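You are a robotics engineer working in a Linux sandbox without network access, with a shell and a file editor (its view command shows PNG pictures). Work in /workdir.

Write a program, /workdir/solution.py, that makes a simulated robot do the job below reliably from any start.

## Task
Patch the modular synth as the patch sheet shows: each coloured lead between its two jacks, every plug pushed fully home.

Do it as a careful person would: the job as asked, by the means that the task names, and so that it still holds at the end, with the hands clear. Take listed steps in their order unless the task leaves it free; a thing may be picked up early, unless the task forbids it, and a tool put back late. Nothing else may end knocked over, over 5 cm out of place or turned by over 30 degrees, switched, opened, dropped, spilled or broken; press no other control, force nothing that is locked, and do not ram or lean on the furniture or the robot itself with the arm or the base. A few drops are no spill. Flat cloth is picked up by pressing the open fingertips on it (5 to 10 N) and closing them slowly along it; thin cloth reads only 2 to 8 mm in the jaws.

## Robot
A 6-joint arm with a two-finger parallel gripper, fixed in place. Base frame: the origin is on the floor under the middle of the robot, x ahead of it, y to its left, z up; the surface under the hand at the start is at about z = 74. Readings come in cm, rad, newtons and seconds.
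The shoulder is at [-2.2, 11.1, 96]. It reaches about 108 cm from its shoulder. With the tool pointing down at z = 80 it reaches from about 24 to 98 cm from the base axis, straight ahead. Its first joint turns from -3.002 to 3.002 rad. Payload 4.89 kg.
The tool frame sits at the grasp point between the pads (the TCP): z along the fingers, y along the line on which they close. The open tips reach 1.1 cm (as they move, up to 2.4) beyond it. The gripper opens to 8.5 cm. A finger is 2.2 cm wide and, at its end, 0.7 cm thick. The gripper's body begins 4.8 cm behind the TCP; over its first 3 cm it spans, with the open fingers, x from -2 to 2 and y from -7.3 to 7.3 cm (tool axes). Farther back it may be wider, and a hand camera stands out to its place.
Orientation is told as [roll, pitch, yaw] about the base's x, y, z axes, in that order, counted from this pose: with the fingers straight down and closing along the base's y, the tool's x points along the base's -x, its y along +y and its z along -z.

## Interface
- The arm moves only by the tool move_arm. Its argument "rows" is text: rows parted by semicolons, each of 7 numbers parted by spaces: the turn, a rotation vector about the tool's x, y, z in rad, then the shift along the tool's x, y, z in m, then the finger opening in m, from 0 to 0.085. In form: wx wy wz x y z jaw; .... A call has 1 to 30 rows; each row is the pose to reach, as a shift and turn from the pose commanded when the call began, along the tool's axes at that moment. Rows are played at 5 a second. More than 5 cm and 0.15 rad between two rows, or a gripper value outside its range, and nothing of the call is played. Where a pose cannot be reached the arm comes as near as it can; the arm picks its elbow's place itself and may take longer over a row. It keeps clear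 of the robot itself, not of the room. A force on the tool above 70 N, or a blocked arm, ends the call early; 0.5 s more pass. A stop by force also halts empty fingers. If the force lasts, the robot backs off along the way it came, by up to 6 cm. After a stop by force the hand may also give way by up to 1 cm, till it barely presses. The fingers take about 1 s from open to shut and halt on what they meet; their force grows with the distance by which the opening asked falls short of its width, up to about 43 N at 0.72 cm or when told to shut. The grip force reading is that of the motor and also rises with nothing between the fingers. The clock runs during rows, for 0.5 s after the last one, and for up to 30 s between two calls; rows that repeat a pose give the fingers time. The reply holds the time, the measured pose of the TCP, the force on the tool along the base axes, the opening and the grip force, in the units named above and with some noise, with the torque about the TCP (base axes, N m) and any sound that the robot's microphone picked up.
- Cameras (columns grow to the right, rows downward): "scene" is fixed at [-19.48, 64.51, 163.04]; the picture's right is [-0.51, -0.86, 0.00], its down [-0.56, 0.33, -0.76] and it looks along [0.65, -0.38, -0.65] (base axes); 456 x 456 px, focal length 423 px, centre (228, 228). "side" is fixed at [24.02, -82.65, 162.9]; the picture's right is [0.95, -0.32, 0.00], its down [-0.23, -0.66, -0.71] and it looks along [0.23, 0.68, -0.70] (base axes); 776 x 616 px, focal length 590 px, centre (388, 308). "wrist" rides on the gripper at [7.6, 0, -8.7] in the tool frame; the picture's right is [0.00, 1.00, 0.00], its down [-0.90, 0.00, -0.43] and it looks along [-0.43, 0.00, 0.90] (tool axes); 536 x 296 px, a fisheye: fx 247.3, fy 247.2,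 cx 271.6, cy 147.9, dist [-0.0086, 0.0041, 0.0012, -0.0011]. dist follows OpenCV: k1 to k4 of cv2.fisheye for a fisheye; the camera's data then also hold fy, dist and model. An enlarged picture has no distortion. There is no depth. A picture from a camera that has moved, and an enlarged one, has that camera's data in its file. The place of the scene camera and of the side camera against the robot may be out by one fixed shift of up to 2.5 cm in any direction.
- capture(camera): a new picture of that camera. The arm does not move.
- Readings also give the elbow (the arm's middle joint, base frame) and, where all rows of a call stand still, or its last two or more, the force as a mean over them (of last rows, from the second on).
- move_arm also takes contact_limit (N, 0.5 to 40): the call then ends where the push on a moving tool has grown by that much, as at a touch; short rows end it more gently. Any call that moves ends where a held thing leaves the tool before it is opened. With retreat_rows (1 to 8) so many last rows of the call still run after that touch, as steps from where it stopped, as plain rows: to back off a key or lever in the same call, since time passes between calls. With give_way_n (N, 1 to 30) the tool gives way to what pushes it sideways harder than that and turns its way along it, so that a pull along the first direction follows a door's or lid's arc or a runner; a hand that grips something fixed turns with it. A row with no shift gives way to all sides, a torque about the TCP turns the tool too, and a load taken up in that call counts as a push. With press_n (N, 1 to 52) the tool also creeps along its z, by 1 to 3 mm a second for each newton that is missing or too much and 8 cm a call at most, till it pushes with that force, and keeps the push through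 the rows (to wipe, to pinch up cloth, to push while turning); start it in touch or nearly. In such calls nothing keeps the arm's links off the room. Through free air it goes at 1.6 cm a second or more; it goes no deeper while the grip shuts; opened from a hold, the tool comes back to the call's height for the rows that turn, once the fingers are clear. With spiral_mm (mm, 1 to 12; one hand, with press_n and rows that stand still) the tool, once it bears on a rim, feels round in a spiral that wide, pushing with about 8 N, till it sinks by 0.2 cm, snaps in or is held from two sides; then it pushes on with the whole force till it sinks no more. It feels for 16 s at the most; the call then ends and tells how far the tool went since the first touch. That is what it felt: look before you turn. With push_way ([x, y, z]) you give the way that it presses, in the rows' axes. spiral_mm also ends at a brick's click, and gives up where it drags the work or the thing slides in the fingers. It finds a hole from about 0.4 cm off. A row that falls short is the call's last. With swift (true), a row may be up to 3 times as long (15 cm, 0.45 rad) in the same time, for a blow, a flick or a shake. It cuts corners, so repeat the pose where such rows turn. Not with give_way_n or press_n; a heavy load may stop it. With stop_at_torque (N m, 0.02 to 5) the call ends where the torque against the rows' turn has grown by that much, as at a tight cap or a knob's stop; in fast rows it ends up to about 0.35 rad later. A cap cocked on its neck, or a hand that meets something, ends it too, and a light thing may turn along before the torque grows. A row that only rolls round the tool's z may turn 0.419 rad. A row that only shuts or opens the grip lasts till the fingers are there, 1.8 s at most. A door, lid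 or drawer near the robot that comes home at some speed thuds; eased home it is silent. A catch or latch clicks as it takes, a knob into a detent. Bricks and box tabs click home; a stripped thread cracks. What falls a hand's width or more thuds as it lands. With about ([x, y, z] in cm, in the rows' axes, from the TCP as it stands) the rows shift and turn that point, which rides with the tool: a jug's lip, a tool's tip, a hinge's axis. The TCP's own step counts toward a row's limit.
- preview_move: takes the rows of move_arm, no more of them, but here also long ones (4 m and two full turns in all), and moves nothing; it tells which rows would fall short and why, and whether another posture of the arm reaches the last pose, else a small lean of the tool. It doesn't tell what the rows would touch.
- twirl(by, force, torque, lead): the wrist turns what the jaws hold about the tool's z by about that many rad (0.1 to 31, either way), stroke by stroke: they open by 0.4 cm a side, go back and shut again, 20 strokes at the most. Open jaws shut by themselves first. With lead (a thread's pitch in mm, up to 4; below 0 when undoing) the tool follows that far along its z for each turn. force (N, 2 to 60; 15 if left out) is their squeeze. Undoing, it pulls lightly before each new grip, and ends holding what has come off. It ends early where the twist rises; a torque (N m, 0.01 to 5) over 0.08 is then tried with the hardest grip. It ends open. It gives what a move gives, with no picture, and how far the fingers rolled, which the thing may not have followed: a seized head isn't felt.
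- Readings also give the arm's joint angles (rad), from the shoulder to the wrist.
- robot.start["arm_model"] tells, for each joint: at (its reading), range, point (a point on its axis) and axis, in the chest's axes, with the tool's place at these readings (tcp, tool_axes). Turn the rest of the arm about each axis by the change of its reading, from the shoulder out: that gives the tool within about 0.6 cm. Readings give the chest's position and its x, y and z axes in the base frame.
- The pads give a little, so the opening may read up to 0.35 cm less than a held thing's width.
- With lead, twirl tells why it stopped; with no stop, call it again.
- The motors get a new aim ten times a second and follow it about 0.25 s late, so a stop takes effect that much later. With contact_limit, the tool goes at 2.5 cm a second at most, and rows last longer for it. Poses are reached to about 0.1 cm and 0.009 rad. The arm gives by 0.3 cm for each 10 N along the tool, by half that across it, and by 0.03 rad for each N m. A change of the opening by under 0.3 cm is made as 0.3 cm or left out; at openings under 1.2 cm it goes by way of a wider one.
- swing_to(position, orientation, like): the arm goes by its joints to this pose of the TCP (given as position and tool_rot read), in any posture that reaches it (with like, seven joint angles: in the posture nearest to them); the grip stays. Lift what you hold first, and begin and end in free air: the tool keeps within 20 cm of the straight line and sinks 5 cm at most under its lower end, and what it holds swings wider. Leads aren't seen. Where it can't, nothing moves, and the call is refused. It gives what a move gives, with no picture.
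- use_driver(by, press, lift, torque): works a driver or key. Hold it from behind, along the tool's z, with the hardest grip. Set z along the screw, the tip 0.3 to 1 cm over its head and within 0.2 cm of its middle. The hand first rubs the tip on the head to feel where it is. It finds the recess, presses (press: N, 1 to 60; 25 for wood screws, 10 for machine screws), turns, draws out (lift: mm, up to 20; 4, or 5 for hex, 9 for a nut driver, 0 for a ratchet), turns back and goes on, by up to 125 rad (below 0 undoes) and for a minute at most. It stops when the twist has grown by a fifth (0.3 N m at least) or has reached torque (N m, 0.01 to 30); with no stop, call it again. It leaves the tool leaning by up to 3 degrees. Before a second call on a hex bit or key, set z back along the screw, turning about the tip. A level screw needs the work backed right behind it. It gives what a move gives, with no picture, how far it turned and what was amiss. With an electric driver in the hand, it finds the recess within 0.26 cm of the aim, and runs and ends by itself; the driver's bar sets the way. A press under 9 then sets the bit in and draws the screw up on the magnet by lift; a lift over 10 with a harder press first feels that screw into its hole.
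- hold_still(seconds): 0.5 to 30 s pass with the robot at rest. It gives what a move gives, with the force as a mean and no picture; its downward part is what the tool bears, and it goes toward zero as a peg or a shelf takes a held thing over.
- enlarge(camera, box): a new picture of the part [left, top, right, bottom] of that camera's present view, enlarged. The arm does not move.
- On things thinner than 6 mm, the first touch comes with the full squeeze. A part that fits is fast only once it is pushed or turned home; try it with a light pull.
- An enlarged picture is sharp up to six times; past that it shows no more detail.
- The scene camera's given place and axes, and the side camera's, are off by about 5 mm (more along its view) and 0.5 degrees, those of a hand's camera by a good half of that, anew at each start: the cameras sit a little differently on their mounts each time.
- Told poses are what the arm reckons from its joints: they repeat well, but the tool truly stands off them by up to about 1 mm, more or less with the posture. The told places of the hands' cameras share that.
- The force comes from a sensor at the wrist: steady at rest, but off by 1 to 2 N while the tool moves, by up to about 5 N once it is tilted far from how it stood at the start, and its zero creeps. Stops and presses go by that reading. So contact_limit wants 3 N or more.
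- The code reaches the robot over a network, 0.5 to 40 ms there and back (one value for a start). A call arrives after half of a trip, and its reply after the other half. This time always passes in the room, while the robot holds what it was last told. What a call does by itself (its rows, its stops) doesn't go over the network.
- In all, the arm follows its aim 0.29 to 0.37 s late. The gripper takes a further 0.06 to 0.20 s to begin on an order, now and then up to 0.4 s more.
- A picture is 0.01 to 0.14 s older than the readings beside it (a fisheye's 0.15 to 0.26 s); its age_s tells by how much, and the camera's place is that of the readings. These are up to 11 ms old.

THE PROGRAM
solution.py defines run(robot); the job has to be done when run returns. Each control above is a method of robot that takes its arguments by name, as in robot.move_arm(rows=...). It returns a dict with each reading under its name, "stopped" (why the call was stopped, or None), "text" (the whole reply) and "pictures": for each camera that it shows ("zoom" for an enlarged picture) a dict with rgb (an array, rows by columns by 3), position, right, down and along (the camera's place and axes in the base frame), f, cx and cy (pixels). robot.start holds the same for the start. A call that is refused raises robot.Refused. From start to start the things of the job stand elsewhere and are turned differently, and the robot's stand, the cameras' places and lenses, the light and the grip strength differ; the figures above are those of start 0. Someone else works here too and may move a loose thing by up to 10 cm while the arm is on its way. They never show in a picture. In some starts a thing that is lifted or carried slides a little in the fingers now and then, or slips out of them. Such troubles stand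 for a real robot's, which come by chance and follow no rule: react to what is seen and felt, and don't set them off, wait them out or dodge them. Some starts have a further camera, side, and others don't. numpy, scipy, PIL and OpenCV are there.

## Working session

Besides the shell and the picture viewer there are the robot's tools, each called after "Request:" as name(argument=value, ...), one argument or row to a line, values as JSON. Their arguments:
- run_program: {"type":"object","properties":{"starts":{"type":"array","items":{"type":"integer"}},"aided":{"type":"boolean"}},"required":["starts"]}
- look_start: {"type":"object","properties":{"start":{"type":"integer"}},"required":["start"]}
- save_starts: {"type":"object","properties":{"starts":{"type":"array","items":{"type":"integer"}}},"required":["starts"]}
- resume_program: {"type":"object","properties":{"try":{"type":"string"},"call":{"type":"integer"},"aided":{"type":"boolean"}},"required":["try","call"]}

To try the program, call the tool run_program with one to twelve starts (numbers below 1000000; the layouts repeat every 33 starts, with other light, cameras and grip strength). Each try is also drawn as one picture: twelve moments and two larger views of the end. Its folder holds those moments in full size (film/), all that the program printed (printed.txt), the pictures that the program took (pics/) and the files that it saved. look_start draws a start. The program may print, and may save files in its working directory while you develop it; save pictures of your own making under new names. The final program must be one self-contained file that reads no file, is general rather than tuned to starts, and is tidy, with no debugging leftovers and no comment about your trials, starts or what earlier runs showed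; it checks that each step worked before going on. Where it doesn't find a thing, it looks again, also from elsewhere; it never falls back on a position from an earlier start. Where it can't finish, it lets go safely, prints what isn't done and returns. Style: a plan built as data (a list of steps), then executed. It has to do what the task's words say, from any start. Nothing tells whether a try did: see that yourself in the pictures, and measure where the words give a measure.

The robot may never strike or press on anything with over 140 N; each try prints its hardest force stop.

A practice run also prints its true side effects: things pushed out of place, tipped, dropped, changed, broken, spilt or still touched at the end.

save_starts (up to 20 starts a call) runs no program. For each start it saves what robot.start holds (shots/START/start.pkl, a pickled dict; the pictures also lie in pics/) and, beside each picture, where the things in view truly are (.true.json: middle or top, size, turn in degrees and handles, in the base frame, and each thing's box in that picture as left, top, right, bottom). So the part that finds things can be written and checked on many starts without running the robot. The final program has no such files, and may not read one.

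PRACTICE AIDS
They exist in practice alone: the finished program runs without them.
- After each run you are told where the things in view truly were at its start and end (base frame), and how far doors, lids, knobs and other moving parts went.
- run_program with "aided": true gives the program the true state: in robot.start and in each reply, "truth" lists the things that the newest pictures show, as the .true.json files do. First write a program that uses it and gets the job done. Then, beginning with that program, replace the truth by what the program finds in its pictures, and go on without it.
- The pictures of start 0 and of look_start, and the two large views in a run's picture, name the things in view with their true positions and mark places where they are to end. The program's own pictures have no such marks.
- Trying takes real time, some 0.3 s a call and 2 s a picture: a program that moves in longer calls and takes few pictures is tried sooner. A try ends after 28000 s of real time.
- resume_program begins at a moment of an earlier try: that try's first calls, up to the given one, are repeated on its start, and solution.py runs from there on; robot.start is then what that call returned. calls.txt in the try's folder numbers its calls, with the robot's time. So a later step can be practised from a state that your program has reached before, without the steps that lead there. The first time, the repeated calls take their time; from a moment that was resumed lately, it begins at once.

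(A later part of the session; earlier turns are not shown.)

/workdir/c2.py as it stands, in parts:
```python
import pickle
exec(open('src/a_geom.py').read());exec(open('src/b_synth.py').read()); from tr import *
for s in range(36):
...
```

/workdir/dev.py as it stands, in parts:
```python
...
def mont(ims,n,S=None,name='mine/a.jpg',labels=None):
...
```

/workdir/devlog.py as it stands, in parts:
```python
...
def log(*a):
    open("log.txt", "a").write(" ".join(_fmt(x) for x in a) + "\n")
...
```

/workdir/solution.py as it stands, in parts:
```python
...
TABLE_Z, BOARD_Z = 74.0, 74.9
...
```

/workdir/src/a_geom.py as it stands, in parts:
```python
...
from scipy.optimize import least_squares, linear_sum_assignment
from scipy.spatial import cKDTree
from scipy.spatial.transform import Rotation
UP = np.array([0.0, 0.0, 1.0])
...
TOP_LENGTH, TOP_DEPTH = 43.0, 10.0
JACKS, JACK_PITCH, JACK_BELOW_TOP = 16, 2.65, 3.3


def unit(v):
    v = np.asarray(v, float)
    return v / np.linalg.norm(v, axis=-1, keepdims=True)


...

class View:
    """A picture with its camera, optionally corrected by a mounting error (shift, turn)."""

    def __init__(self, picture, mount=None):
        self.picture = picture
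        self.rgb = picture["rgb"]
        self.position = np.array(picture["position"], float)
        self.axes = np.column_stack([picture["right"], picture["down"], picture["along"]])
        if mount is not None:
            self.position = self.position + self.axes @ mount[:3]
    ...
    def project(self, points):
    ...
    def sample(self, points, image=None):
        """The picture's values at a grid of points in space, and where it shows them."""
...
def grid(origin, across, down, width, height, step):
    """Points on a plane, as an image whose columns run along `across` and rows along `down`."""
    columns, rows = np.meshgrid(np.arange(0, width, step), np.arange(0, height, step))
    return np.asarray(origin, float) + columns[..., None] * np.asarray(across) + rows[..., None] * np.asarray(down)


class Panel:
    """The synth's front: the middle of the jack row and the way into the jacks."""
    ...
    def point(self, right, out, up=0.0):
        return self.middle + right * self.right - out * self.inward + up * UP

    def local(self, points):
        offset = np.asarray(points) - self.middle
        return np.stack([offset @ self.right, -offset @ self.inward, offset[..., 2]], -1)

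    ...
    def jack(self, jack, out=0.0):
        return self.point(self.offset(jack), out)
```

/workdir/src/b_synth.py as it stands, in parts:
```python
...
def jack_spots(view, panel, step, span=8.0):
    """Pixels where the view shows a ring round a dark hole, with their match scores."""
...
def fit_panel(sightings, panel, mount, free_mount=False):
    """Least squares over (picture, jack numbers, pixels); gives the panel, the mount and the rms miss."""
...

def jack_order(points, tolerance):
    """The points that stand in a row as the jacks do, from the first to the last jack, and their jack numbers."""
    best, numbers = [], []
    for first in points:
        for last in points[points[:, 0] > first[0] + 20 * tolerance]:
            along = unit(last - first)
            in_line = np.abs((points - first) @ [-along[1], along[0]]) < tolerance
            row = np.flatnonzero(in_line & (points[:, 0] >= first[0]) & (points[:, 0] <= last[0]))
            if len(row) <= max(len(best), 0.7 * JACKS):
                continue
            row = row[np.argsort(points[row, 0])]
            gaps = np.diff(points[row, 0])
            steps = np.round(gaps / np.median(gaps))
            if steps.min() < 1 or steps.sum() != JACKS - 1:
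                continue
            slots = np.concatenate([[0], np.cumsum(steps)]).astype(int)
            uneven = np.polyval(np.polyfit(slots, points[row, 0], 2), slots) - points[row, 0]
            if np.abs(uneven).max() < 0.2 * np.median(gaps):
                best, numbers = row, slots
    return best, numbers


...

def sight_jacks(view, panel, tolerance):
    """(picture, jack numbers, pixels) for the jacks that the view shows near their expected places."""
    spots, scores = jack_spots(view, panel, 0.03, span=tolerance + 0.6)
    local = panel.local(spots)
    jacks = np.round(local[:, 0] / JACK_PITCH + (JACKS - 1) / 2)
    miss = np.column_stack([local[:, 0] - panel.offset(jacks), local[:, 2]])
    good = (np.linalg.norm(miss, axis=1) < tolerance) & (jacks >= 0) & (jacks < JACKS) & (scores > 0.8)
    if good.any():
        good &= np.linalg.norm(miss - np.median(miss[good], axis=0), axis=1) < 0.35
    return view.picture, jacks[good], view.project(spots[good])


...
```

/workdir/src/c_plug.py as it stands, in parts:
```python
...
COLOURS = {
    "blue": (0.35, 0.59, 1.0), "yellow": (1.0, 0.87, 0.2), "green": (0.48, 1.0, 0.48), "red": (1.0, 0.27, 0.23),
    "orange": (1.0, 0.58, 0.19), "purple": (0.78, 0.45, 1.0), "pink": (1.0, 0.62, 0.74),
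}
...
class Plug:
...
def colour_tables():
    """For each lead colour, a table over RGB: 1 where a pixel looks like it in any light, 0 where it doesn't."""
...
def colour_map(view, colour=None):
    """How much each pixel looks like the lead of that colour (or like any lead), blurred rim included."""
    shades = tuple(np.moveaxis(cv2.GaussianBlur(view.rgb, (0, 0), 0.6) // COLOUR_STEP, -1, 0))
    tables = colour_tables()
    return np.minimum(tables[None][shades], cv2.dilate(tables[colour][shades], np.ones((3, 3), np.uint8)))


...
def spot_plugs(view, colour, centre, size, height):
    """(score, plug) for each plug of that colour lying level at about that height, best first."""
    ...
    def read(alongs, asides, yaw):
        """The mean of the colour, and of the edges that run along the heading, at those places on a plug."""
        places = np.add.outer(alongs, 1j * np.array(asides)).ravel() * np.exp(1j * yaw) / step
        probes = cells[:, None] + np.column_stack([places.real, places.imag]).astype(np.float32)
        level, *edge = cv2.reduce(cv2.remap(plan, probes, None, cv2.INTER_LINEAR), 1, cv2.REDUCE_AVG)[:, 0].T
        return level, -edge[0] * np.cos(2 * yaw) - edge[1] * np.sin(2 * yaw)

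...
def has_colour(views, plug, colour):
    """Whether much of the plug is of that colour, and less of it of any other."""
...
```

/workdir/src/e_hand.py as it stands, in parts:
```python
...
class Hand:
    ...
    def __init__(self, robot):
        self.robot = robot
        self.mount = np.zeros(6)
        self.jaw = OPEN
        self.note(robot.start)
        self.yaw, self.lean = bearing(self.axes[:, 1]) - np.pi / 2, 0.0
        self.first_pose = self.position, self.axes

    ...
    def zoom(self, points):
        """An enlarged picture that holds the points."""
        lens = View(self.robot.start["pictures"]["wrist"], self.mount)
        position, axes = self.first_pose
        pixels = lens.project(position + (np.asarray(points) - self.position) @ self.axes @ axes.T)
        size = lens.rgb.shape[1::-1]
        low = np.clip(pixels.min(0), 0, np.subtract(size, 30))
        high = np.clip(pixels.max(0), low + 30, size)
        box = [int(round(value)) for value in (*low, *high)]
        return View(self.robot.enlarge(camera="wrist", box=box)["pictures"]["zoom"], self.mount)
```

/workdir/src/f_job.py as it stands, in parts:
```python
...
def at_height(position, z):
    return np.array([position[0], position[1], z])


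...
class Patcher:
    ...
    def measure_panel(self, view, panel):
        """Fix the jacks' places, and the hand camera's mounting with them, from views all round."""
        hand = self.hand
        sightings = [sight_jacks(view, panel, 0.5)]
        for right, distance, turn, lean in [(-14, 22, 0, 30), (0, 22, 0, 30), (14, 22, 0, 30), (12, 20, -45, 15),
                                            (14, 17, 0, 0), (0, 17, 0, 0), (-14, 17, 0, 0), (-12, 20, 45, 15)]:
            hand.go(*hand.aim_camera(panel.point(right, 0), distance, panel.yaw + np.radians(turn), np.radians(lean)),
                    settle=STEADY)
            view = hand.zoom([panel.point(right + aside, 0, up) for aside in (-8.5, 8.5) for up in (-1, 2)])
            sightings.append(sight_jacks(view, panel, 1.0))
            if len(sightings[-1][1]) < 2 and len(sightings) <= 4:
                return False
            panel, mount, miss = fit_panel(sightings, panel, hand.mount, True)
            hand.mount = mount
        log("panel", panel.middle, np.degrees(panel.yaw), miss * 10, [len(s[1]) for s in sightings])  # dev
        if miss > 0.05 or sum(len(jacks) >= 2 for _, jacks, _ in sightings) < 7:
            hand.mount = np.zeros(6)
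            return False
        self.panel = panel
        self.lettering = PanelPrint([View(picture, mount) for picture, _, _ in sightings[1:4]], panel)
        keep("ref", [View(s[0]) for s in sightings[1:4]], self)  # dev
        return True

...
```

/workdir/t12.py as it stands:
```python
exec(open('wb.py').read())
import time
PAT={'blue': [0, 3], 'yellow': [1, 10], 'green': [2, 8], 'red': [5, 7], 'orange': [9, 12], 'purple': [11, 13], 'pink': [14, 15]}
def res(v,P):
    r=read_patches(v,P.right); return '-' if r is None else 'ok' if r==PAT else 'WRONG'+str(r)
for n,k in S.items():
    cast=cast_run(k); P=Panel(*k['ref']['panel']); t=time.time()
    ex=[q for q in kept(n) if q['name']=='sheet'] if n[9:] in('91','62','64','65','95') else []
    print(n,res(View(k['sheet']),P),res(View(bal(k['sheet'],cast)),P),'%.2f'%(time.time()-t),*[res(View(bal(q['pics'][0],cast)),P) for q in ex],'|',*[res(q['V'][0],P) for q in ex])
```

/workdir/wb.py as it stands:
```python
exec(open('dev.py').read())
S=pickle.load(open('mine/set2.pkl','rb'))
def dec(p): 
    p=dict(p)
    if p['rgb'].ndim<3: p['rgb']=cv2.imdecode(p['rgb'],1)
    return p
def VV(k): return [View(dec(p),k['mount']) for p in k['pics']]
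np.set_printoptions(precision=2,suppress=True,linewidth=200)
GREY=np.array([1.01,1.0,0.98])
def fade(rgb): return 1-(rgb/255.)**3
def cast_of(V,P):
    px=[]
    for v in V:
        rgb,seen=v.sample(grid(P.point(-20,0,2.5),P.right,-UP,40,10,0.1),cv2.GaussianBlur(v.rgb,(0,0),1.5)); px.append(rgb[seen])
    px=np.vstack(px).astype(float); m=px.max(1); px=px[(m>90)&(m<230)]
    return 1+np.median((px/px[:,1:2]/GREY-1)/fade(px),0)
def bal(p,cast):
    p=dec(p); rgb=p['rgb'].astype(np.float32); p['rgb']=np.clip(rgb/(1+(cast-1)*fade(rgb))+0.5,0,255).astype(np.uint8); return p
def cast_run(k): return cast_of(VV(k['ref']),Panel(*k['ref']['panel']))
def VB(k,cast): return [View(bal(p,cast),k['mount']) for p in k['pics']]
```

View /workdir/mine/a.jpg

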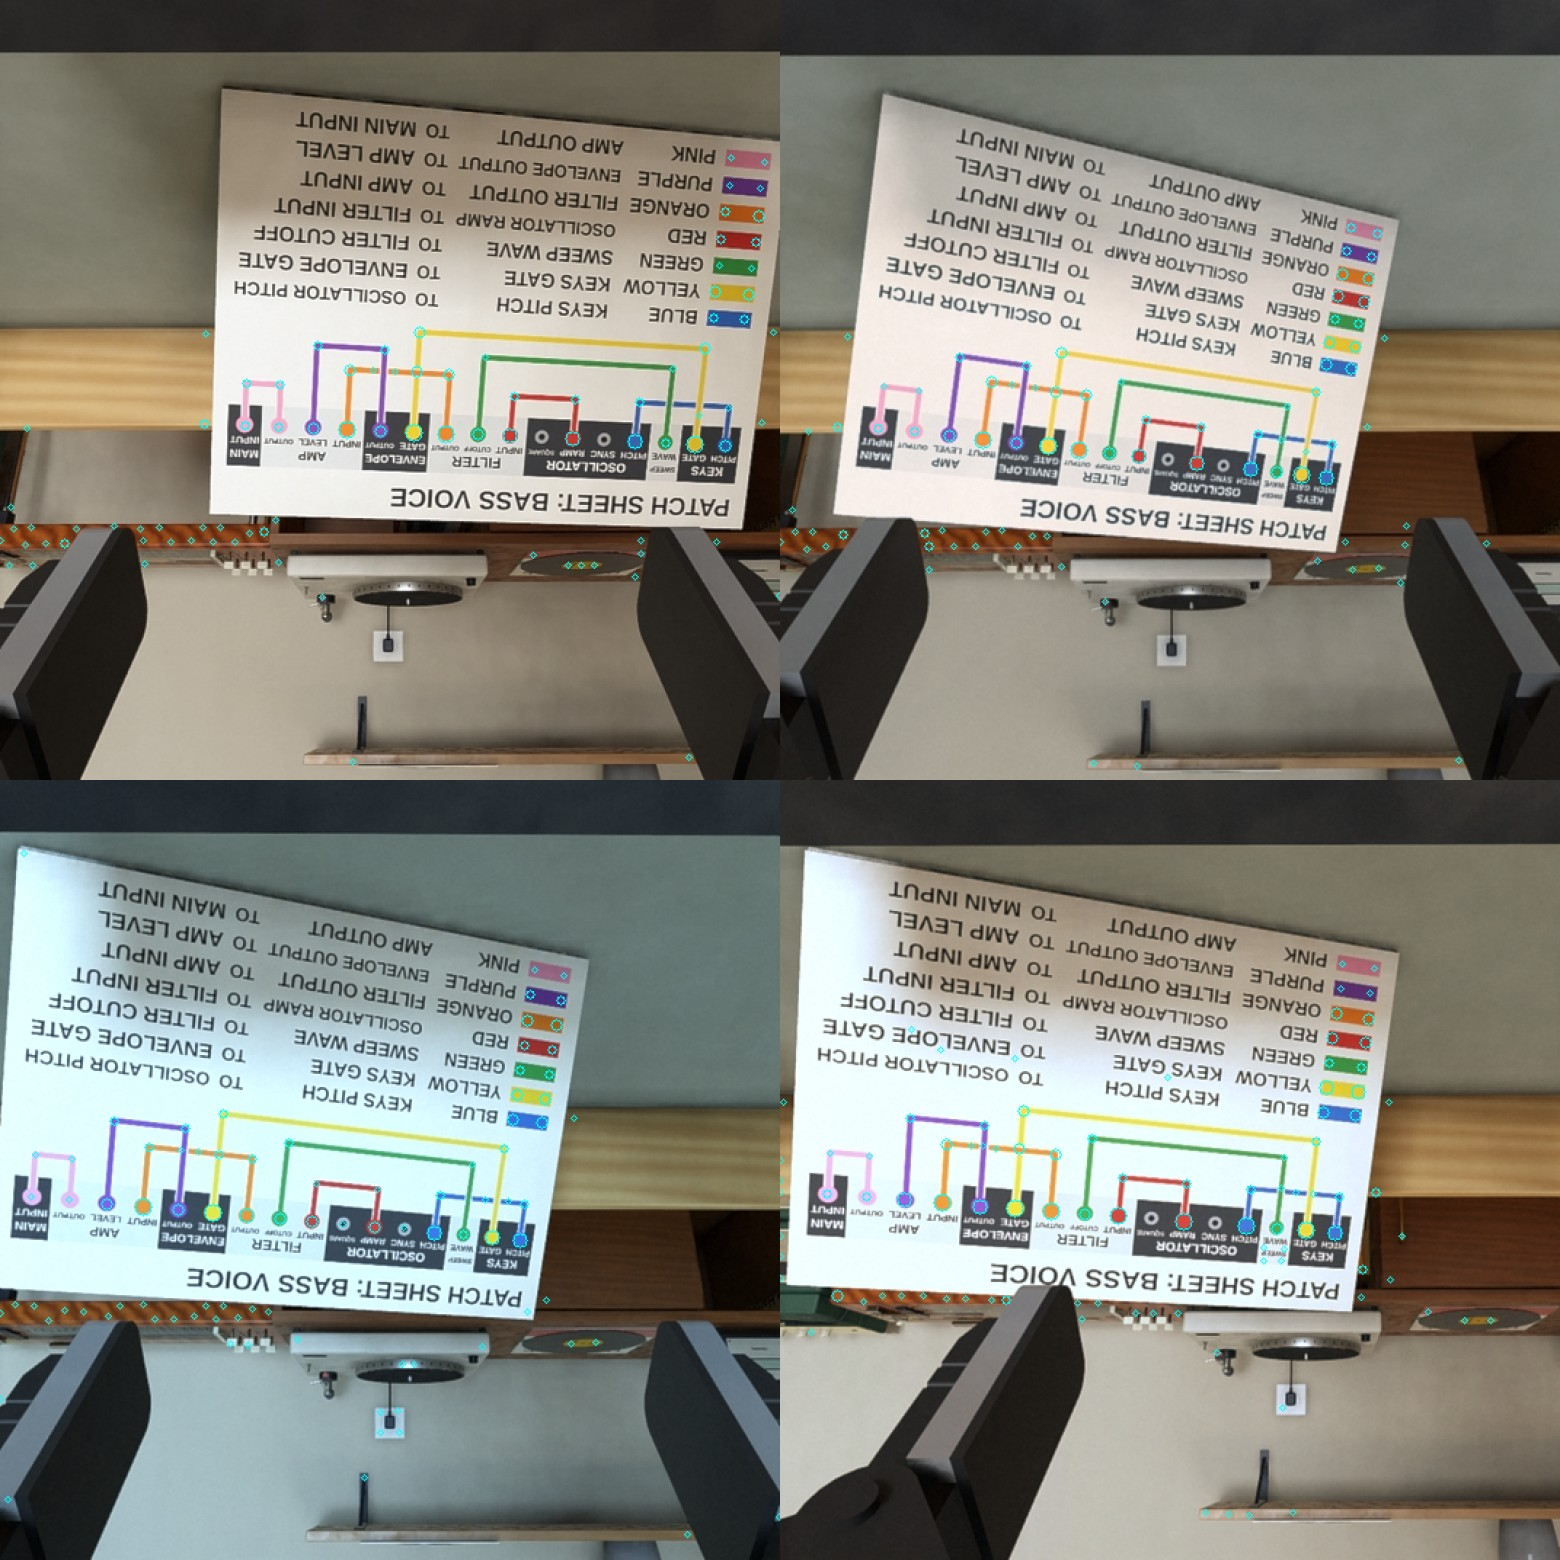

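```bash
cd /workdir && python3 - <<'EOF'
s=open('src/b_synth.py').read()
a=s.index('def jack_order'); b=s.index('def sight_jacks')
s=s[:a]+'''def jack_rows(points, tolerance):
    """(which points, their jack numbers) for each row among the points that runs from a first to a last jack."""
    for first in points:
        for last in points[points[:, 0] > first[0] + 20 * tolerance]:
            along = unit(last - first)
            in_line = np.abs((points - first) @ [-along[1], along[0]]) < tolerance
            row = np.flatnonzero(in_line & (points[:, 0] >= first[0]) & (points[:, 0] <= last[0]))
            if len(row) <= 0.7 * JACKS:
                continue
            row = row[np.argsort(points[row, 0])]
            gaps = np.diff(points[row, 0])
            steps = np.round(gaps / max(np.median(gaps), tolerance))
            if steps.min() < 1 or steps.sum() != JACKS - 1:
                continue
            jacks = np.concatenate([[0], np.cumsum(steps)]).astype(int)
            uneven = np.polyval(np.polyfit(jacks, points[row, 0], 2), jacks) - points[row, 0]
            if np.abs(uneven).max() < 0.2 * np.median(gaps):
                yield row, jacks


def find_jack_row(view, panel):
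    """The panel from one view of the whole row of jacks, or None."""
    spots, _ = jack_spots(view, panel, 0.07)
    rows = list(jack_rows(panel.local(spots)[:, [0, 2]], 0.2))
    if not rows:
        return None
    row, jacks = max(rows, key=lambda entry: len(entry[0]))
    found, _, miss = fit_panel([(view.picture, jacks, view.project(spots[row]))], panel, None)
    return found if miss < 0.08 and abs(found.middle[2] - panel.middle[2]) < 4 else None


def colour_cast(view, panel):
    """The gains of red, green and blue that tint the panel's grey modules in this view."""
    points = grid(panel.point(-20, 0, 2.5), panel.right, -UP, 40, 10, 0.1)
    rgb, seen = view.sample(points, cv2.GaussianBlur(view.rgb, (0, 0), 1.5))
    grey = rgb[seen & (rgb.max(-1) > 90) & (rgb.max(-1) < 230)].astype(float)
    return 1 + np.median((grey / grey[:, 1:2] / PANEL_GREY - 1) / headroom(grey), axis=0)


'''+s[b:]
open('src/b_synth.py','w').write(s)
s=open('src/a_geom.py').read()
s=s.replace('''JACKS, JACK_PITCH, JACK_BELOW_TOP = 16, 2.65, 3.3
''','''JACKS, JACK_PITCH, JACK_BELOW_TOP = 16, 2.65, 3.3
PANEL_GREY = (1.01, 1.0, 0.98)
''')
s=s.replace('''class View:
''','''def headroom(rgb):
    """How much of a colour cast shows at each brightness: it fades out toward white."""
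    return 1 - (rgb / 255) ** 3


def without_cast(picture, cast):
    rgb = picture["rgb"] / (1 + (cast - 1) * headroom(picture["rgb"]))
    return picture | {"rgb": np.round(np.minimum(rgb, 255)).astype(np.uint8)}


class View:
''')
open('src/a_geom.py','w').write(s)
s=open('src/e_hand.py').read()
s=s.replace('''        self.mount = np.zeros(6)
        self.jaw''','''        self.mount, self.cast = np.zeros(6), np.ones(3)
        self.jaw''')
s=s.replace('''        return View(self.robot.enlarge(camera="wrist", box=box)["pictures"]["zoom"], self.mount)''','''        return View(without_cast(self.robot.enlarge(camera="wrist", box=box)["pictures"]["zoom"], self.cast), self.mount)''')
open('src/e_hand.py','w').write(s)
s=open('src/f_job.py').read()
s=s.replace('''        self.panel = panel
        self.lettering =''','''        self.panel = panel
        hand.cast = colour_cast(View(sightings[0][0], mount), panel)
        log("cast", hand.cast)  # dev
        self.lettering =''')
open('src/f_job.py','w').write(s)
EOF
cat > src/d_sheet.py <<'EOF'


def read_patches(view, right):
    """{colour: its two jacks} from the sheet's row of coloured dots, or None; `right` is the sheet's right."""
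    rgb = cv2.GaussianBlur(view.rgb.astype(np.float32), (0, 0), 1.0) + 1
    xx, yy, xy = (ndimage.gaussian_filter(np.ptp(rgb, axis=-1), 3.0, order) for order in ((0, 2), (2, 0), (1, 1)))
    roundness = -(xx + yy) / 2 - np.hypot((xx - yy) / 2, xy)
    dots = np.argwhere((roundness > 0.3) & (roundness == ndimage.maximum_filter(roundness, 11)))
    dots = dots[np.argsort(-roundness[tuple(dots.T)])[:120]]
    wanted = np.repeat(unit(list(COLOURS.values())), 2, axis=0)
    for row, jacks in jack_rows(dots[:, ::-1] * np.sign(view.axes[:, 0] @ right), 3.0):
        if len(row) >= len(wanted):
            tints = unit(rgb[tuple(dots[row].T)])
            pairs = np.sort(linear_sum_assignment(cdist(wanted, tints, "sqeuclidean"))[1].reshape(-1, 2))
            if all(cdist(*tints[pairs.T]).argmin(1) == np.arange(len(pairs))) and np.ptp(tints[pairs], axis=-1).min() > 0.08:
                return {colour: jacks[pair].tolist() for colour, pair in zip(COLOURS, pairs)}
    return None
EOF
sed -i 's/^from scipy.spatial import cKDTree/from scipy.spatial import cKDTree\nfrom scipy.spatial.distance import cdist/' src/a_geom.py
python3 t12.py
```

```text
019_start2 ok ok 0.20 |
019_start5 ok ok 0.19 |
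020_start46 ok ok 0.19 |
020_start49 ok ok 0.19 |
020_start51 ok ok 0.19 |
020_start57 - - 0.19 |
020_start58 ok ok 0.19 |
020_start61 ok ok 0.19 |
020_start62 - - 2.26 - | -
020_start64 ok ok 0.95 ok ok - ok ok - | ok ok - ok ok -
021_start33 ok ok 0.19 |
021_start36 ok ok 0.19 |
021_start37 ok ok 0.19 |
021_start40 ok ok 0.19 |
021_start41 ok ok 0.21 |
021_start44 ok ok 0.20 |
021_start52 ok ok 0.19 |
021_start65 - - 0.97 - - | - -
021_start71 ok ok 0.19 |
021_start82 ok ok 0.20 |
021_start91 ok ok 0.32 ok - ok ok - ok ok - ok ok - ok ok - ok ok - ok | ok - ok ok - ok ok - ok ok - ok - - ok ok - ok
021_start95 - - 0.99 - | -
```

```bash
cd /workdir && cat > t14.py <<'EOF'
exec(open('wb.py').read())
from multiprocessing import Pool
colour_tables()
def true_col(l):
    r,o=l[:2]
    if 8<o<16.5:
        if abs(r-38.6)<2: return 'pink'
        if abs(r+38.6)<2: return 'purple'
        if abs(r+7.3)<2: return 'red'
    if abs(o+12.7)<2 and 35<r<44: return 'yellow'
    if abs(o+12.7)<2 and 35<-r<44: return 'green'
    if 46<r<70: return 'orange'
    if 46<-r<70: return 'blue'
def job(a):
    n,b=a; k=S[n]
    if len(k['wide'])<3: return n,b,[]
    P=Panel(*k['ref']['panel']); cast=cast_run(k) if b else np.ones(3); out=[]
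    for w,right in zip(k['wide'],(-46,0,46)):
        v=VB(w,cast)[0]; mid=at_height(P.point(right,0),BOARD_Z)
        for c in COLOURS:
            for s,p in spot_plugs(v,c,mid,2.6*24,BOARD_Z):
                l=P.local(p.middle); out.append((c,s,l,true_col(l),has_colour([v],p,c)))
    return n,b,out
R=Pool(2).map(job,[(n,b) for n in S for b in (0,1)])
pickle.dump(R,open('mine/surv.pkl','wb'))
for n,b,out in R:
    if not out: continue
    s=f'{n[9:]:3}{b}'
    for c in COLOURS:
        ok=[o for o in out if o[0]==c and abs(o[2][0])<80 and -30<o[2][1]<21 and not (abs(o[2][0])<23 and o[2][1]<1)]
        t=max([o[1] for o in ok if o[3]==c],default=0); th=max([o[1] for o in ok if o[3]==c and o[4]],default=0)
        f=max([o[1] for o in ok if o[3]!=c],default=0); fh=max([o[1] for o in ok if o[3]!=c and o[4]],default=0)
        s+=f' {c[:2]} {t*100:2.0f}{"*" if th<t else " "}{f*100:2.0f}/{fh*100:2.0f}'
    print(s)
EOF
time python3 t14.py
```

```text
2  0 bl 76  0/ 0 ye 65  0/ 0 gr 75  0/ 0 re 88 21/11 or 68 20/20 pu 84 25/25 pi 80 36/36
2  1 bl 76 13/13 ye 63  0/ 0 gr 76  0/ 0 re 86 16/ 0 or 67 17/14 pu 81 26/26 pi 80 28/28
5  0 bl 42  0/ 0 ye 42 27/27 gr 43 12/12 re 68 17/12 or 31 23/23 pu 55 14/ 0 pi 59 23/23
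5  1 bl 44  0/ 0 ye 44 25/25 gr 44 10/10 re 69 16/12 or 29 18/18 pu 56 18/18 pi 60 26/26
46 0 bl 55  0/ 0 ye 42 21/21 gr 64 18/18 re 81  0/ 0 or 50 17/14 pu 79 20/20 pi 53 18/18
46 1 bl 56  0/ 0 ye 43 22/22 gr 64 18/18 re 81 13/ 0 or 52 17/17 pu 78 19/19 pi 56 18/18
49 0 bl 55 15/15 ye 50 25/25 gr 54 20/20 re 74 13/ 0 or 60 19/19 pu 65 22/22 pi 61 34/34
49 1 bl 57 14/14 ye 49 27/27 gr 53 19/19 re 73 14/ 0 or 59 24/24 pu 65 21/21 pi 61 30/30
51 0 bl 38 13/13 ye 43 24/24 gr 42 16/16 re 61  0/ 0 or 59 19/19 pu 55 19/19 pi 53 23/23
51 1 bl 38 12/12 ye 41 26/26 gr 41 16/16 re 58  0/ 0 or 61 21/20 pu 52 18/ 0 pi 55 37/23
57 0 bl 36  0/ 0 ye 36 23/23 gr 35  0/ 0 re 59 18/ 0 or 45 18/18 pu 48 13/ 0 pi 49 17/17
57 1 bl 34 12/12 ye 41 20/20 gr 38 11/11 re 55 15/ 0 or 43 13/13 pu 51 16/16 pi 50 18/17
58 0 bl 59  0/ 0 ye 43 21/21 gr 55 15/15 re 78 15/ 0 or 38 14/ 0 pu 69 18/18 pi 62 18/18
58 1 bl 59  0/ 0 ye 43 21/21 gr 54 14/14 re 79 16/ 0 or 38 14/ 0 pu 69 18/18 pi 63 18/18
61 0 bl 59  0/ 0 ye 53 26/26 gr 64 17/17 re 86 14/13 or 64 26/26 pu 81 22/22 pi 68 24/23
61 1 bl 60  0/ 0 ye 48 23/23 gr 64 21/21 re 83 11/ 0 or 57 17/ 0 pu 82 23/23 pi 72 20/19
62 0 bl 51  0/ 0 ye 41 25/25 gr 58 15/15 re 79 26/26 or 52 24/24 pu 77 19/ 0 pi 74 25/25
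62 1 bl 50  0/ 0 ye 43 24/24 gr 58 18/18 re 80 21/21 or 49 24/22 pu 78 19/19 pi 75 19/19
64 0 bl 43  0/ 0 ye 39 23/23 gr 39  0/ 0 re 65 17/ 0 or 47 17/14 pu 54 17/ 0 pi 58 21/21
64 1 bl 43  0/ 0 ye 37 25/25 gr 40  0/ 0 re 66 17/ 0 or 48 19/15 pu 53 16/ 0 pi 59 18/18
33 0 bl 56  0/ 0 ye 58  0/ 0 gr 68 10/ 0 re 82 20/20 or 73 19/19 pu 74 23/23 pi 75 36/36
33 1 bl 55 12/12 ye 60  0/ 0 gr 68  0/ 0 re 79 19/19 or 72  0/ 0 pu 74 23/23 pi 75 35/35
36 0 bl 79 17/17 ye 71  0/ 0 gr 78 13/ 0 re 87 30/ 0 or 76 35/35 pu 75 25/25 pi 76 24/24
36 1 bl 79 20/20 ye 72  0/ 0 gr 79 11/ 0 re 87 30/ 0 or 74 34/34 pu 74 26/26 pi 76 21/21
37 0 bl 59 16/16 ye 45 26/26 gr 53 20/20 re 56 17/ 0 or 60 30/30 pu 54 16/ 0 pi 50 52/24
37 1 bl 57 16/16 ye 48 26/26 gr 55 22/22 re 60 12/ 0 or 61 19/19 pu 57 20/20 pi 59 28/28
40 0 bl 42  0/ 0 ye 40 28/28 gr 42 12/12 re 67 15/ 0 or 51 23/23 pu 53 12/ 0 pi 53 50/21
40 1 bl 44  0/ 0 ye 44 26/26 gr 44 12/12 re 67 12/ 0 or 50 22/22 pu 57 19/ 0 pi 56 23/23
41 0 bl 50  0/ 0 ye 41 23/23 gr 49 11/11 re 75 19/ 0 or 43 21/21 pu 60 15/ 0 pi 54 30/30
41 1 bl 51 11/11 ye 41 21/21 gr 49 17/17 re 73 13/ 0 or 33 16/ 0 pu 62 20/20 pi 58 20/19
44 0 bl 53  0/ 0 ye 41 24/24 gr 59 15/15 re 83 18/ 0 or 45 24/16 pu 77 21/ 0 pi 69 21/21
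44 1 bl 54  0/ 0 ye 45 23/23 gr 62 19/19 re 81 14/ 0 or 40 21/ 0 pu 77 20/20 pi 69 20/20
52 0 bl 41  0/ 0 ye 30 23/23 gr 46 12/12 re 73  0/ 0 or 58 24/24 pu 60 17/ 0 pi 57 28/28
52 1 bl 39  0/ 0 ye 39 23/23 gr 49 16/16 re 72  0/ 0 or 58 17/17 pu 61 20/20 pi 61 26/26
65 0 bl 51 10/10 ye 45 24/24 gr 57 19/19 re 78  0/ 0 or 65 16/15 pu 71 20/20 pi 70 18/18
65 1 bl 53  0/ 0 ye 45 25/25 gr 59 15/15 re 79 15/ 0 or 67 21/21 pu 70 21/21 pi 70 30/30
71 0 bl 40  0/ 0 ye 38 25/25 gr 38 12/12 re 56 14/14 or 43 17/17 pu 49 17/17 pi 65 24/24
71 1 bl 40  0/ 0 ye 37 26/26 gr 36 11/11 re 55 13/13 or 41 20/20 pu 49 17/ 0 pi 66 22/22
82 0 bl 57  0/ 0 ye 32 28/28 gr 53 20/20 re 72 28/28 or 57 27/27 pu 70 13/ 0 pi 50 63/25
82 1 bl 55  0/ 0 ye 50 27/27 gr 54 21/21 re 74 16/16 or 58 29/29 pu 77 22/22 pi 58 32/32
95 0 bl 42  0/ 0 ye 40 20/20 gr 40 12/12 re 66 14/14 or 19 22/22 pu 51 13/ 0 pi 44 27/27
95 1 bl 41  0/ 0 ye 41 20/20 gr 41 14/14 re 69 16/16 or 15 20/20 pu 50 15/ 0 pi 43 21/21
real	8m55.556s
user	16m55.190s
sys	0m18.227s
```

```bash
cd /workdir && cat > t13.py <<'EOF'
exec(open('wb.py').read())
ims=[];L=[]
for n in ['021_start95','019_start5','021_start41']:
    k=S[n]; cast=cast_run(k)
    v=VB(k['wide'][2],cast)[0]; ims+= [v.rgb, colour_map(v,'orange'),colour_map(v,'pink')]; L+=[n]*3
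mont(ims,3,labels=L)
EOF
python3 t13.py; grep -n "survey\|orange" runs/021_start95/log.txt | cut -c1-250
```

```text
5:{'blue': [0, 3], 'yellow': [1, 10], 'green': [2, 8], 'red': [5, 7], 'orange': [9, 12], 'purple': [11, 13], 'pink': [14, 15]}
9:survey [orange 0.19 [50.21 -10.32]] [green 0.40 [-37.37 -12.55]] [red 0.66 [-7.35 14.31]] [purple 0.51 [-38.61 10.12]] [yellow 0.40 [37.27 -12.62]] [pink 0.44 [38.54 14.31]] [blue 0.42 [-58.89 -8.18]]
199:# 71 nearorange 1109.00 call 488
200:orange [[54.45 -9.39 -10.20] [8.98 -0.80] [1.00 1.00]] [[50.31 -8.75 -10.23] [9.11 -0.60] [1.00 1.00]]
202:# 72 lastorange 1115.60 call 491
208:# 74 heldorange 1135.50 call 500
217:# 77 nearorange 1210.20 call 534
218:orange
219:# 78 nearorange 1224.80 call 539
220:orange
225:# 83 nearorange 1251.20 call 553
226:orange [[30.09 6.21 -9.31] [-58.09 -0.21] [1.00 0.96]]
228:# 84 lastorange 1256.60 call 556
234:# 86 heldorange 1284.20 call 563
```

View /workdir/mine/a.jpg

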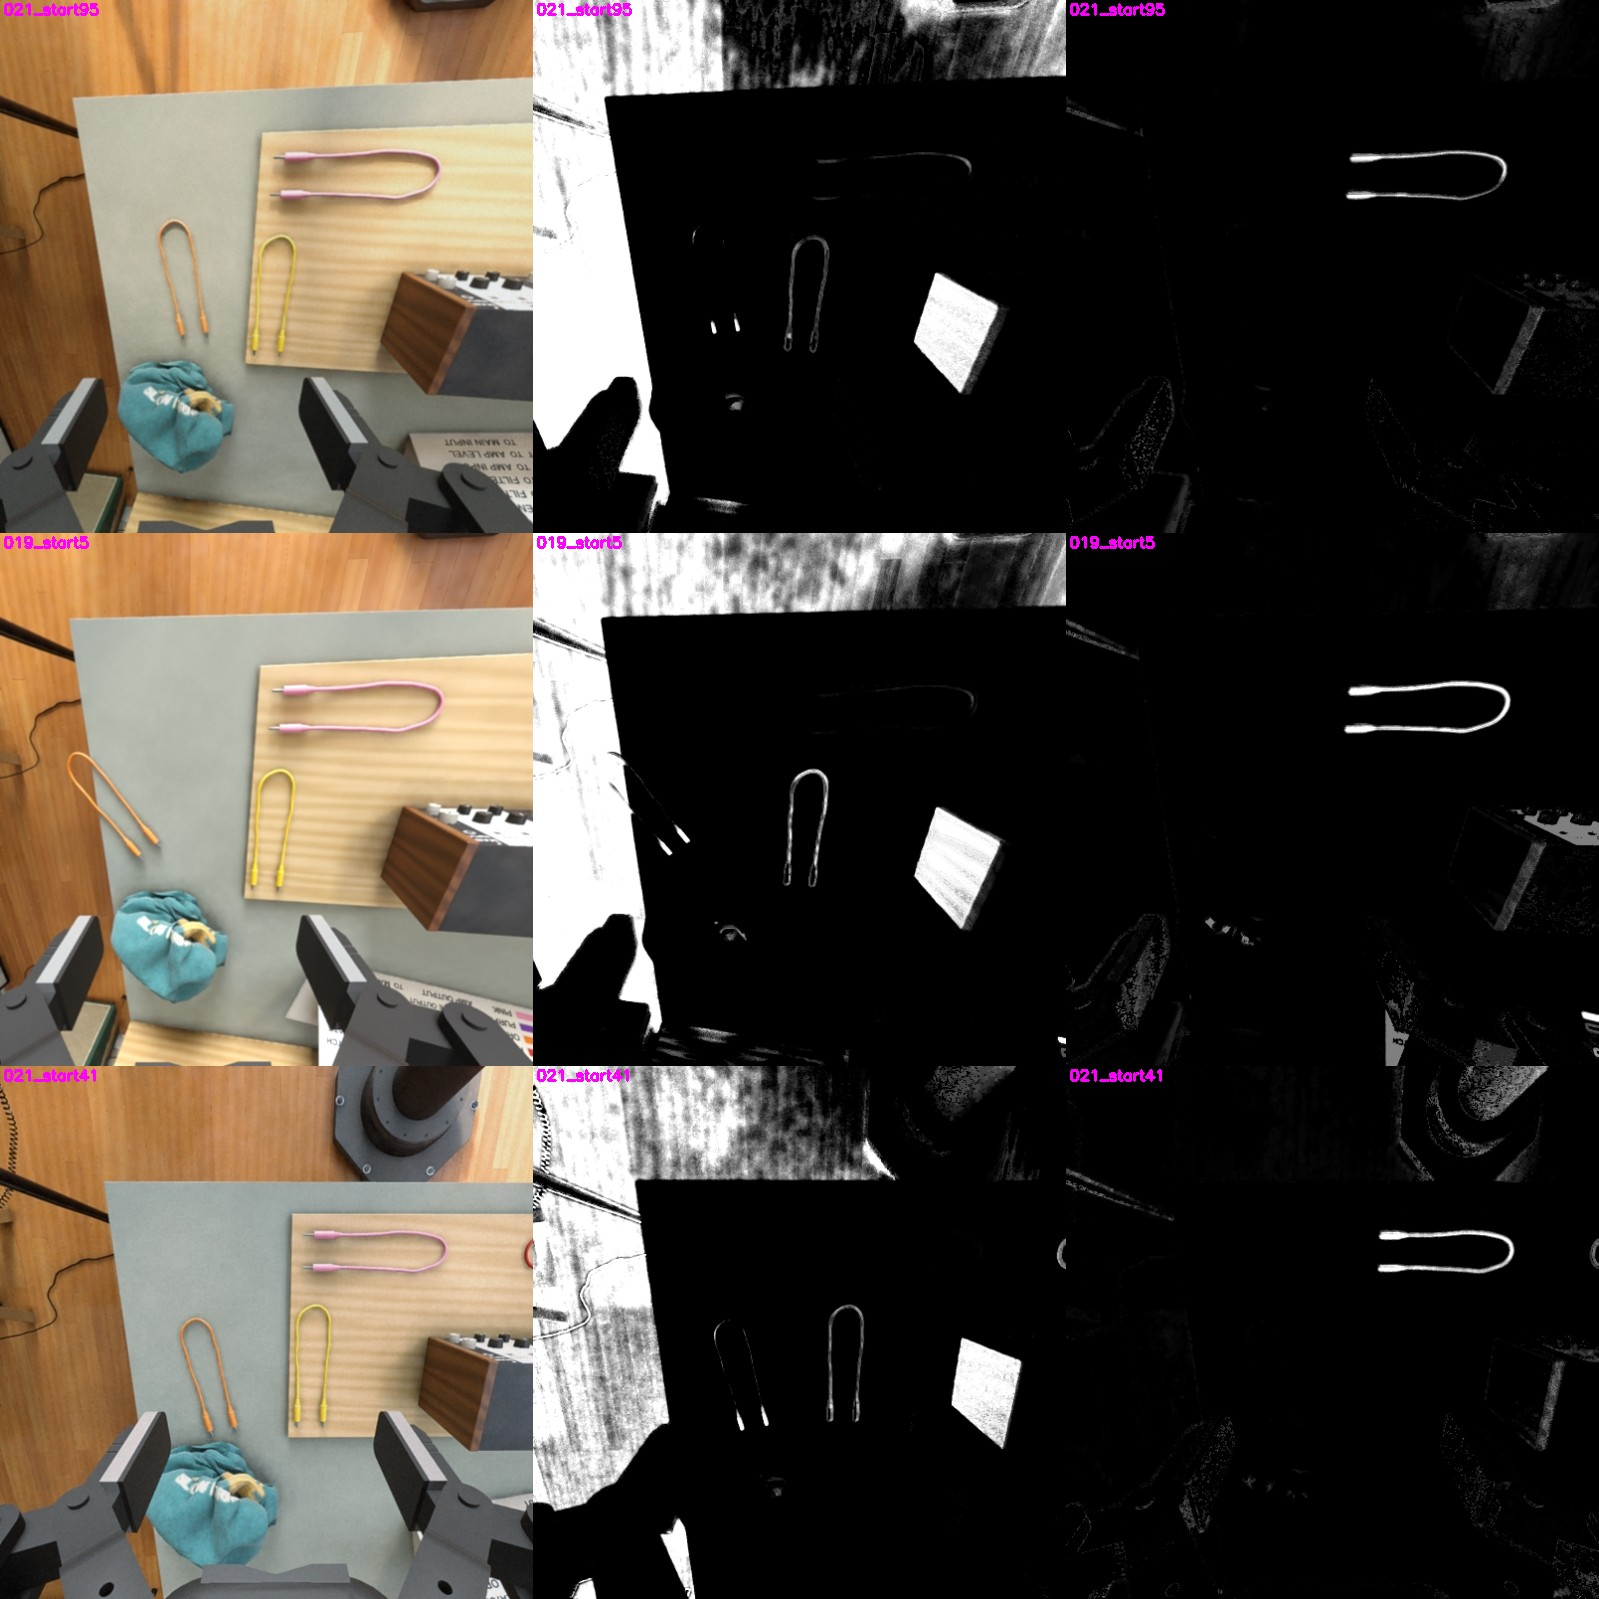

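```bash
cd /workdir && cat > t15.py <<'EOF'
import glob,re,numpy as np
R=[]
for f in sorted(glob.glob('runs/019*/log.txt')+glob.glob('runs/02[01]*/log.txt')):
    L=open(f).read().split('\n')
    for i,l in enumerate(L):
        if l.startswith('pinch') and L[i+1].startswith('width'):
            n=[float(x) for x in re.findall(r'-?\d+\.\d+',l+' '+L[i+1])]
            slip=next((q for q in L[i:i+8] if q.startswith('slip')),'')
            opt=[q for q in L[i-6:i] if q.startswith('option')]
            R.append((n[2],n[3],n[6],n[9],f[5:16],l[6:11],slip,opt))
print(len(R))
a=np.array([r[:4] for r in R]); print(np.percentile(a,[0,1,5,50,95,99,100],axis=0))
for r in sorted(R,key=lambda r:-r[0])[:12]: print(r)
print()
for r in sorted(R,key=lambda r:r[1])[:8]: print(r)
print()
for r in sorted(R,key=lambda r:-r[2])[:8]: print(r)
EOF
python3 t15.py
```

```text
290
[[-0.27    0.89    1.76   -0.18  ]
 [-0.1911  0.91    1.8289 -0.17  ]
 [-0.16    0.92    1.88   -0.08  ]
 [-0.07    0.96    2.02    0.    ]
 [ 0.08    0.97    2.362   0.134 ]
 [ 0.2322  0.97    2.7688  0.2777]
 [ 0.26    0.97    2.97    0.38  ]]
(0.26, 0.89, 2.39, 0.0, '021_start82', 'True ', 'slip [-0.01 0.00] 0.39 2', ['option 0.00 1390'])
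(0.26, 0.96, 2.34, -0.0, '021_start82', 'True ', 'slip [-0.12 0.02] 4.33 2', ['option 0.00 2447'])
(0.25, 0.95, 2.27, 0.0, '020_start64', 'True ', 'slip [-0.06 -0.02] -0.27 2', ['option 0.00 0'])
(0.23, 0.92, 2.3, -0.01, '020_start62', 'True ', 'slip [0.01 -0.00] -0.39 2', ['option 0.00 0'])
(0.2, 0.92, 2.29, 0.0, '021_start44', 'True ', 'slip [-0.06 -0.01] 0.47 2', ['option 0.00 0'])
(0.19, 0.92, 2.3, 0.0, '020_start64', 'True ', 'slip [-0.08 -0.02] -0.61 2', ['option 0.00 0'])
(0.17, 0.92, 2.27, 0.0, '021_start40', 'True ', 'slip [0.03 -0.01] -1.13 2', ['option 0.00 0'])
(0.14, 0.97, 2.21, -0.0, '020_start51', 'True ', 'slip [-0.03 -0.01] 0.06 2', ['option 0.00 0'])
(0.14, 0.97, 2.26, 0.0, '020_start58', 'True ', 'slip [-0.06 -0.02] -0.27 2', ['option 0.00 0'])
(0.11, 0.96, 2.19, 0.0, '021_start71', 'True ', 'slip [0.00 0.00] 0.00 2', ['option 0.00 0'])
(0.1, 0.91, 2.21, 0.0, '019_start5/', 'True ', 'slip [-0.09 -0.02] 0.15 2', ['option 0.00 0'])
(0.09, 0.96, 2.17, -0.0, '020_start46', 'True ', 'slip [0.03 0.01] -0.06 2', ['option 0.00 0', 'option 0.00 0'])

(0.26, 0.89, 2.39, 0.0, '021_start82', 'True ', 'slip [-0.01 0.00] 0.39 2', ['option 0.00 1390'])
(-0.16, 0.91, 1.95, 0.0, '019_start2/', 'True ', 'slip [0.12 0.01] -1.30 2', ['option 0.00 0'])
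(0.1, 0.91, 2.21, 0.0, '019_start5/', 'True ', 'slip [-0.09 -0.02] 0.15 2', ['option 0.00 0'])
(-0.12, 0.91, 1.98, -0.0, '019_start5/', 'True ', 'slip [0.00 0.00] 0.00 2', ['option 0.00 0'])
(-0.25, 0.91, 1.76, -0.0, '019_start5/', 'False', 'slip [-0.08 -0.04] -1.61 2', ['option 0.00 0'])
(-0.03, 0.91, 2.07, -0.0, '020_start57', 'True ', 'slip [0.06 -0.01] -1.55 2', ['option 0.00 0'])
(-0.09, 0.91, 1.99, 0.0, '020_start57', 'True ', 'slip [-0.03 -0.02] -1.01 2', ['option 0.00 0'])
(-0.27, 0.92, 1.85, 0.0, '020_start51', 'False', 'slip [0.08 0.02] 0.23 2', ['option 0.00 0'])

(-0.09, 0.96, 2.97, 0.38, '021_start95', 'False', 'slip [-0.08 -0.03] -2.29 2', ['option 22.50 0'])
(-0.08, 0.96, 2.88, 0.35, '021_start82', 'False', 'slip [0.04 0.00] -0.77 2', ['option 20.00 14'])
(-0.11, 0.96, 2.84, 0.34, '021_start95', 'False', 'slip [-0.01 -0.00] -0.19 2', ['option 20.00 0'])
(-0.02, 0.95, 2.76, 0.26, '020_start64', 'True ', 'slip [-0.03 -0.00] 0.60 2', ['option 15.00 8'])
(-0.1, 0.96, 2.62, 0.27, '020_start61', 'False', 'slip [-0.10 -0.04] -1.99 2', ['option 15.00 26'])
(-0.12, 0.96, 2.61, 0.26, '021_start71', 'False', 'slip [0.05 0.01] 0.11 2', ['option 15.00 40', 'option 15.00 0'])
(-0.09, 0.96, 2.6, 0.22, '021_start71', 'True ', 'slip [-0.03 -0.02] -1.26 2', ['option 12.50 0', 'option 10.00 6'])
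(-0.1, 0.95, 2.58, 0.21, '021_start33', 'True ', 'slip [-0.01 -0.01] -0.49 2', ['option 10.00 6', 'option 12.50 0'])
```

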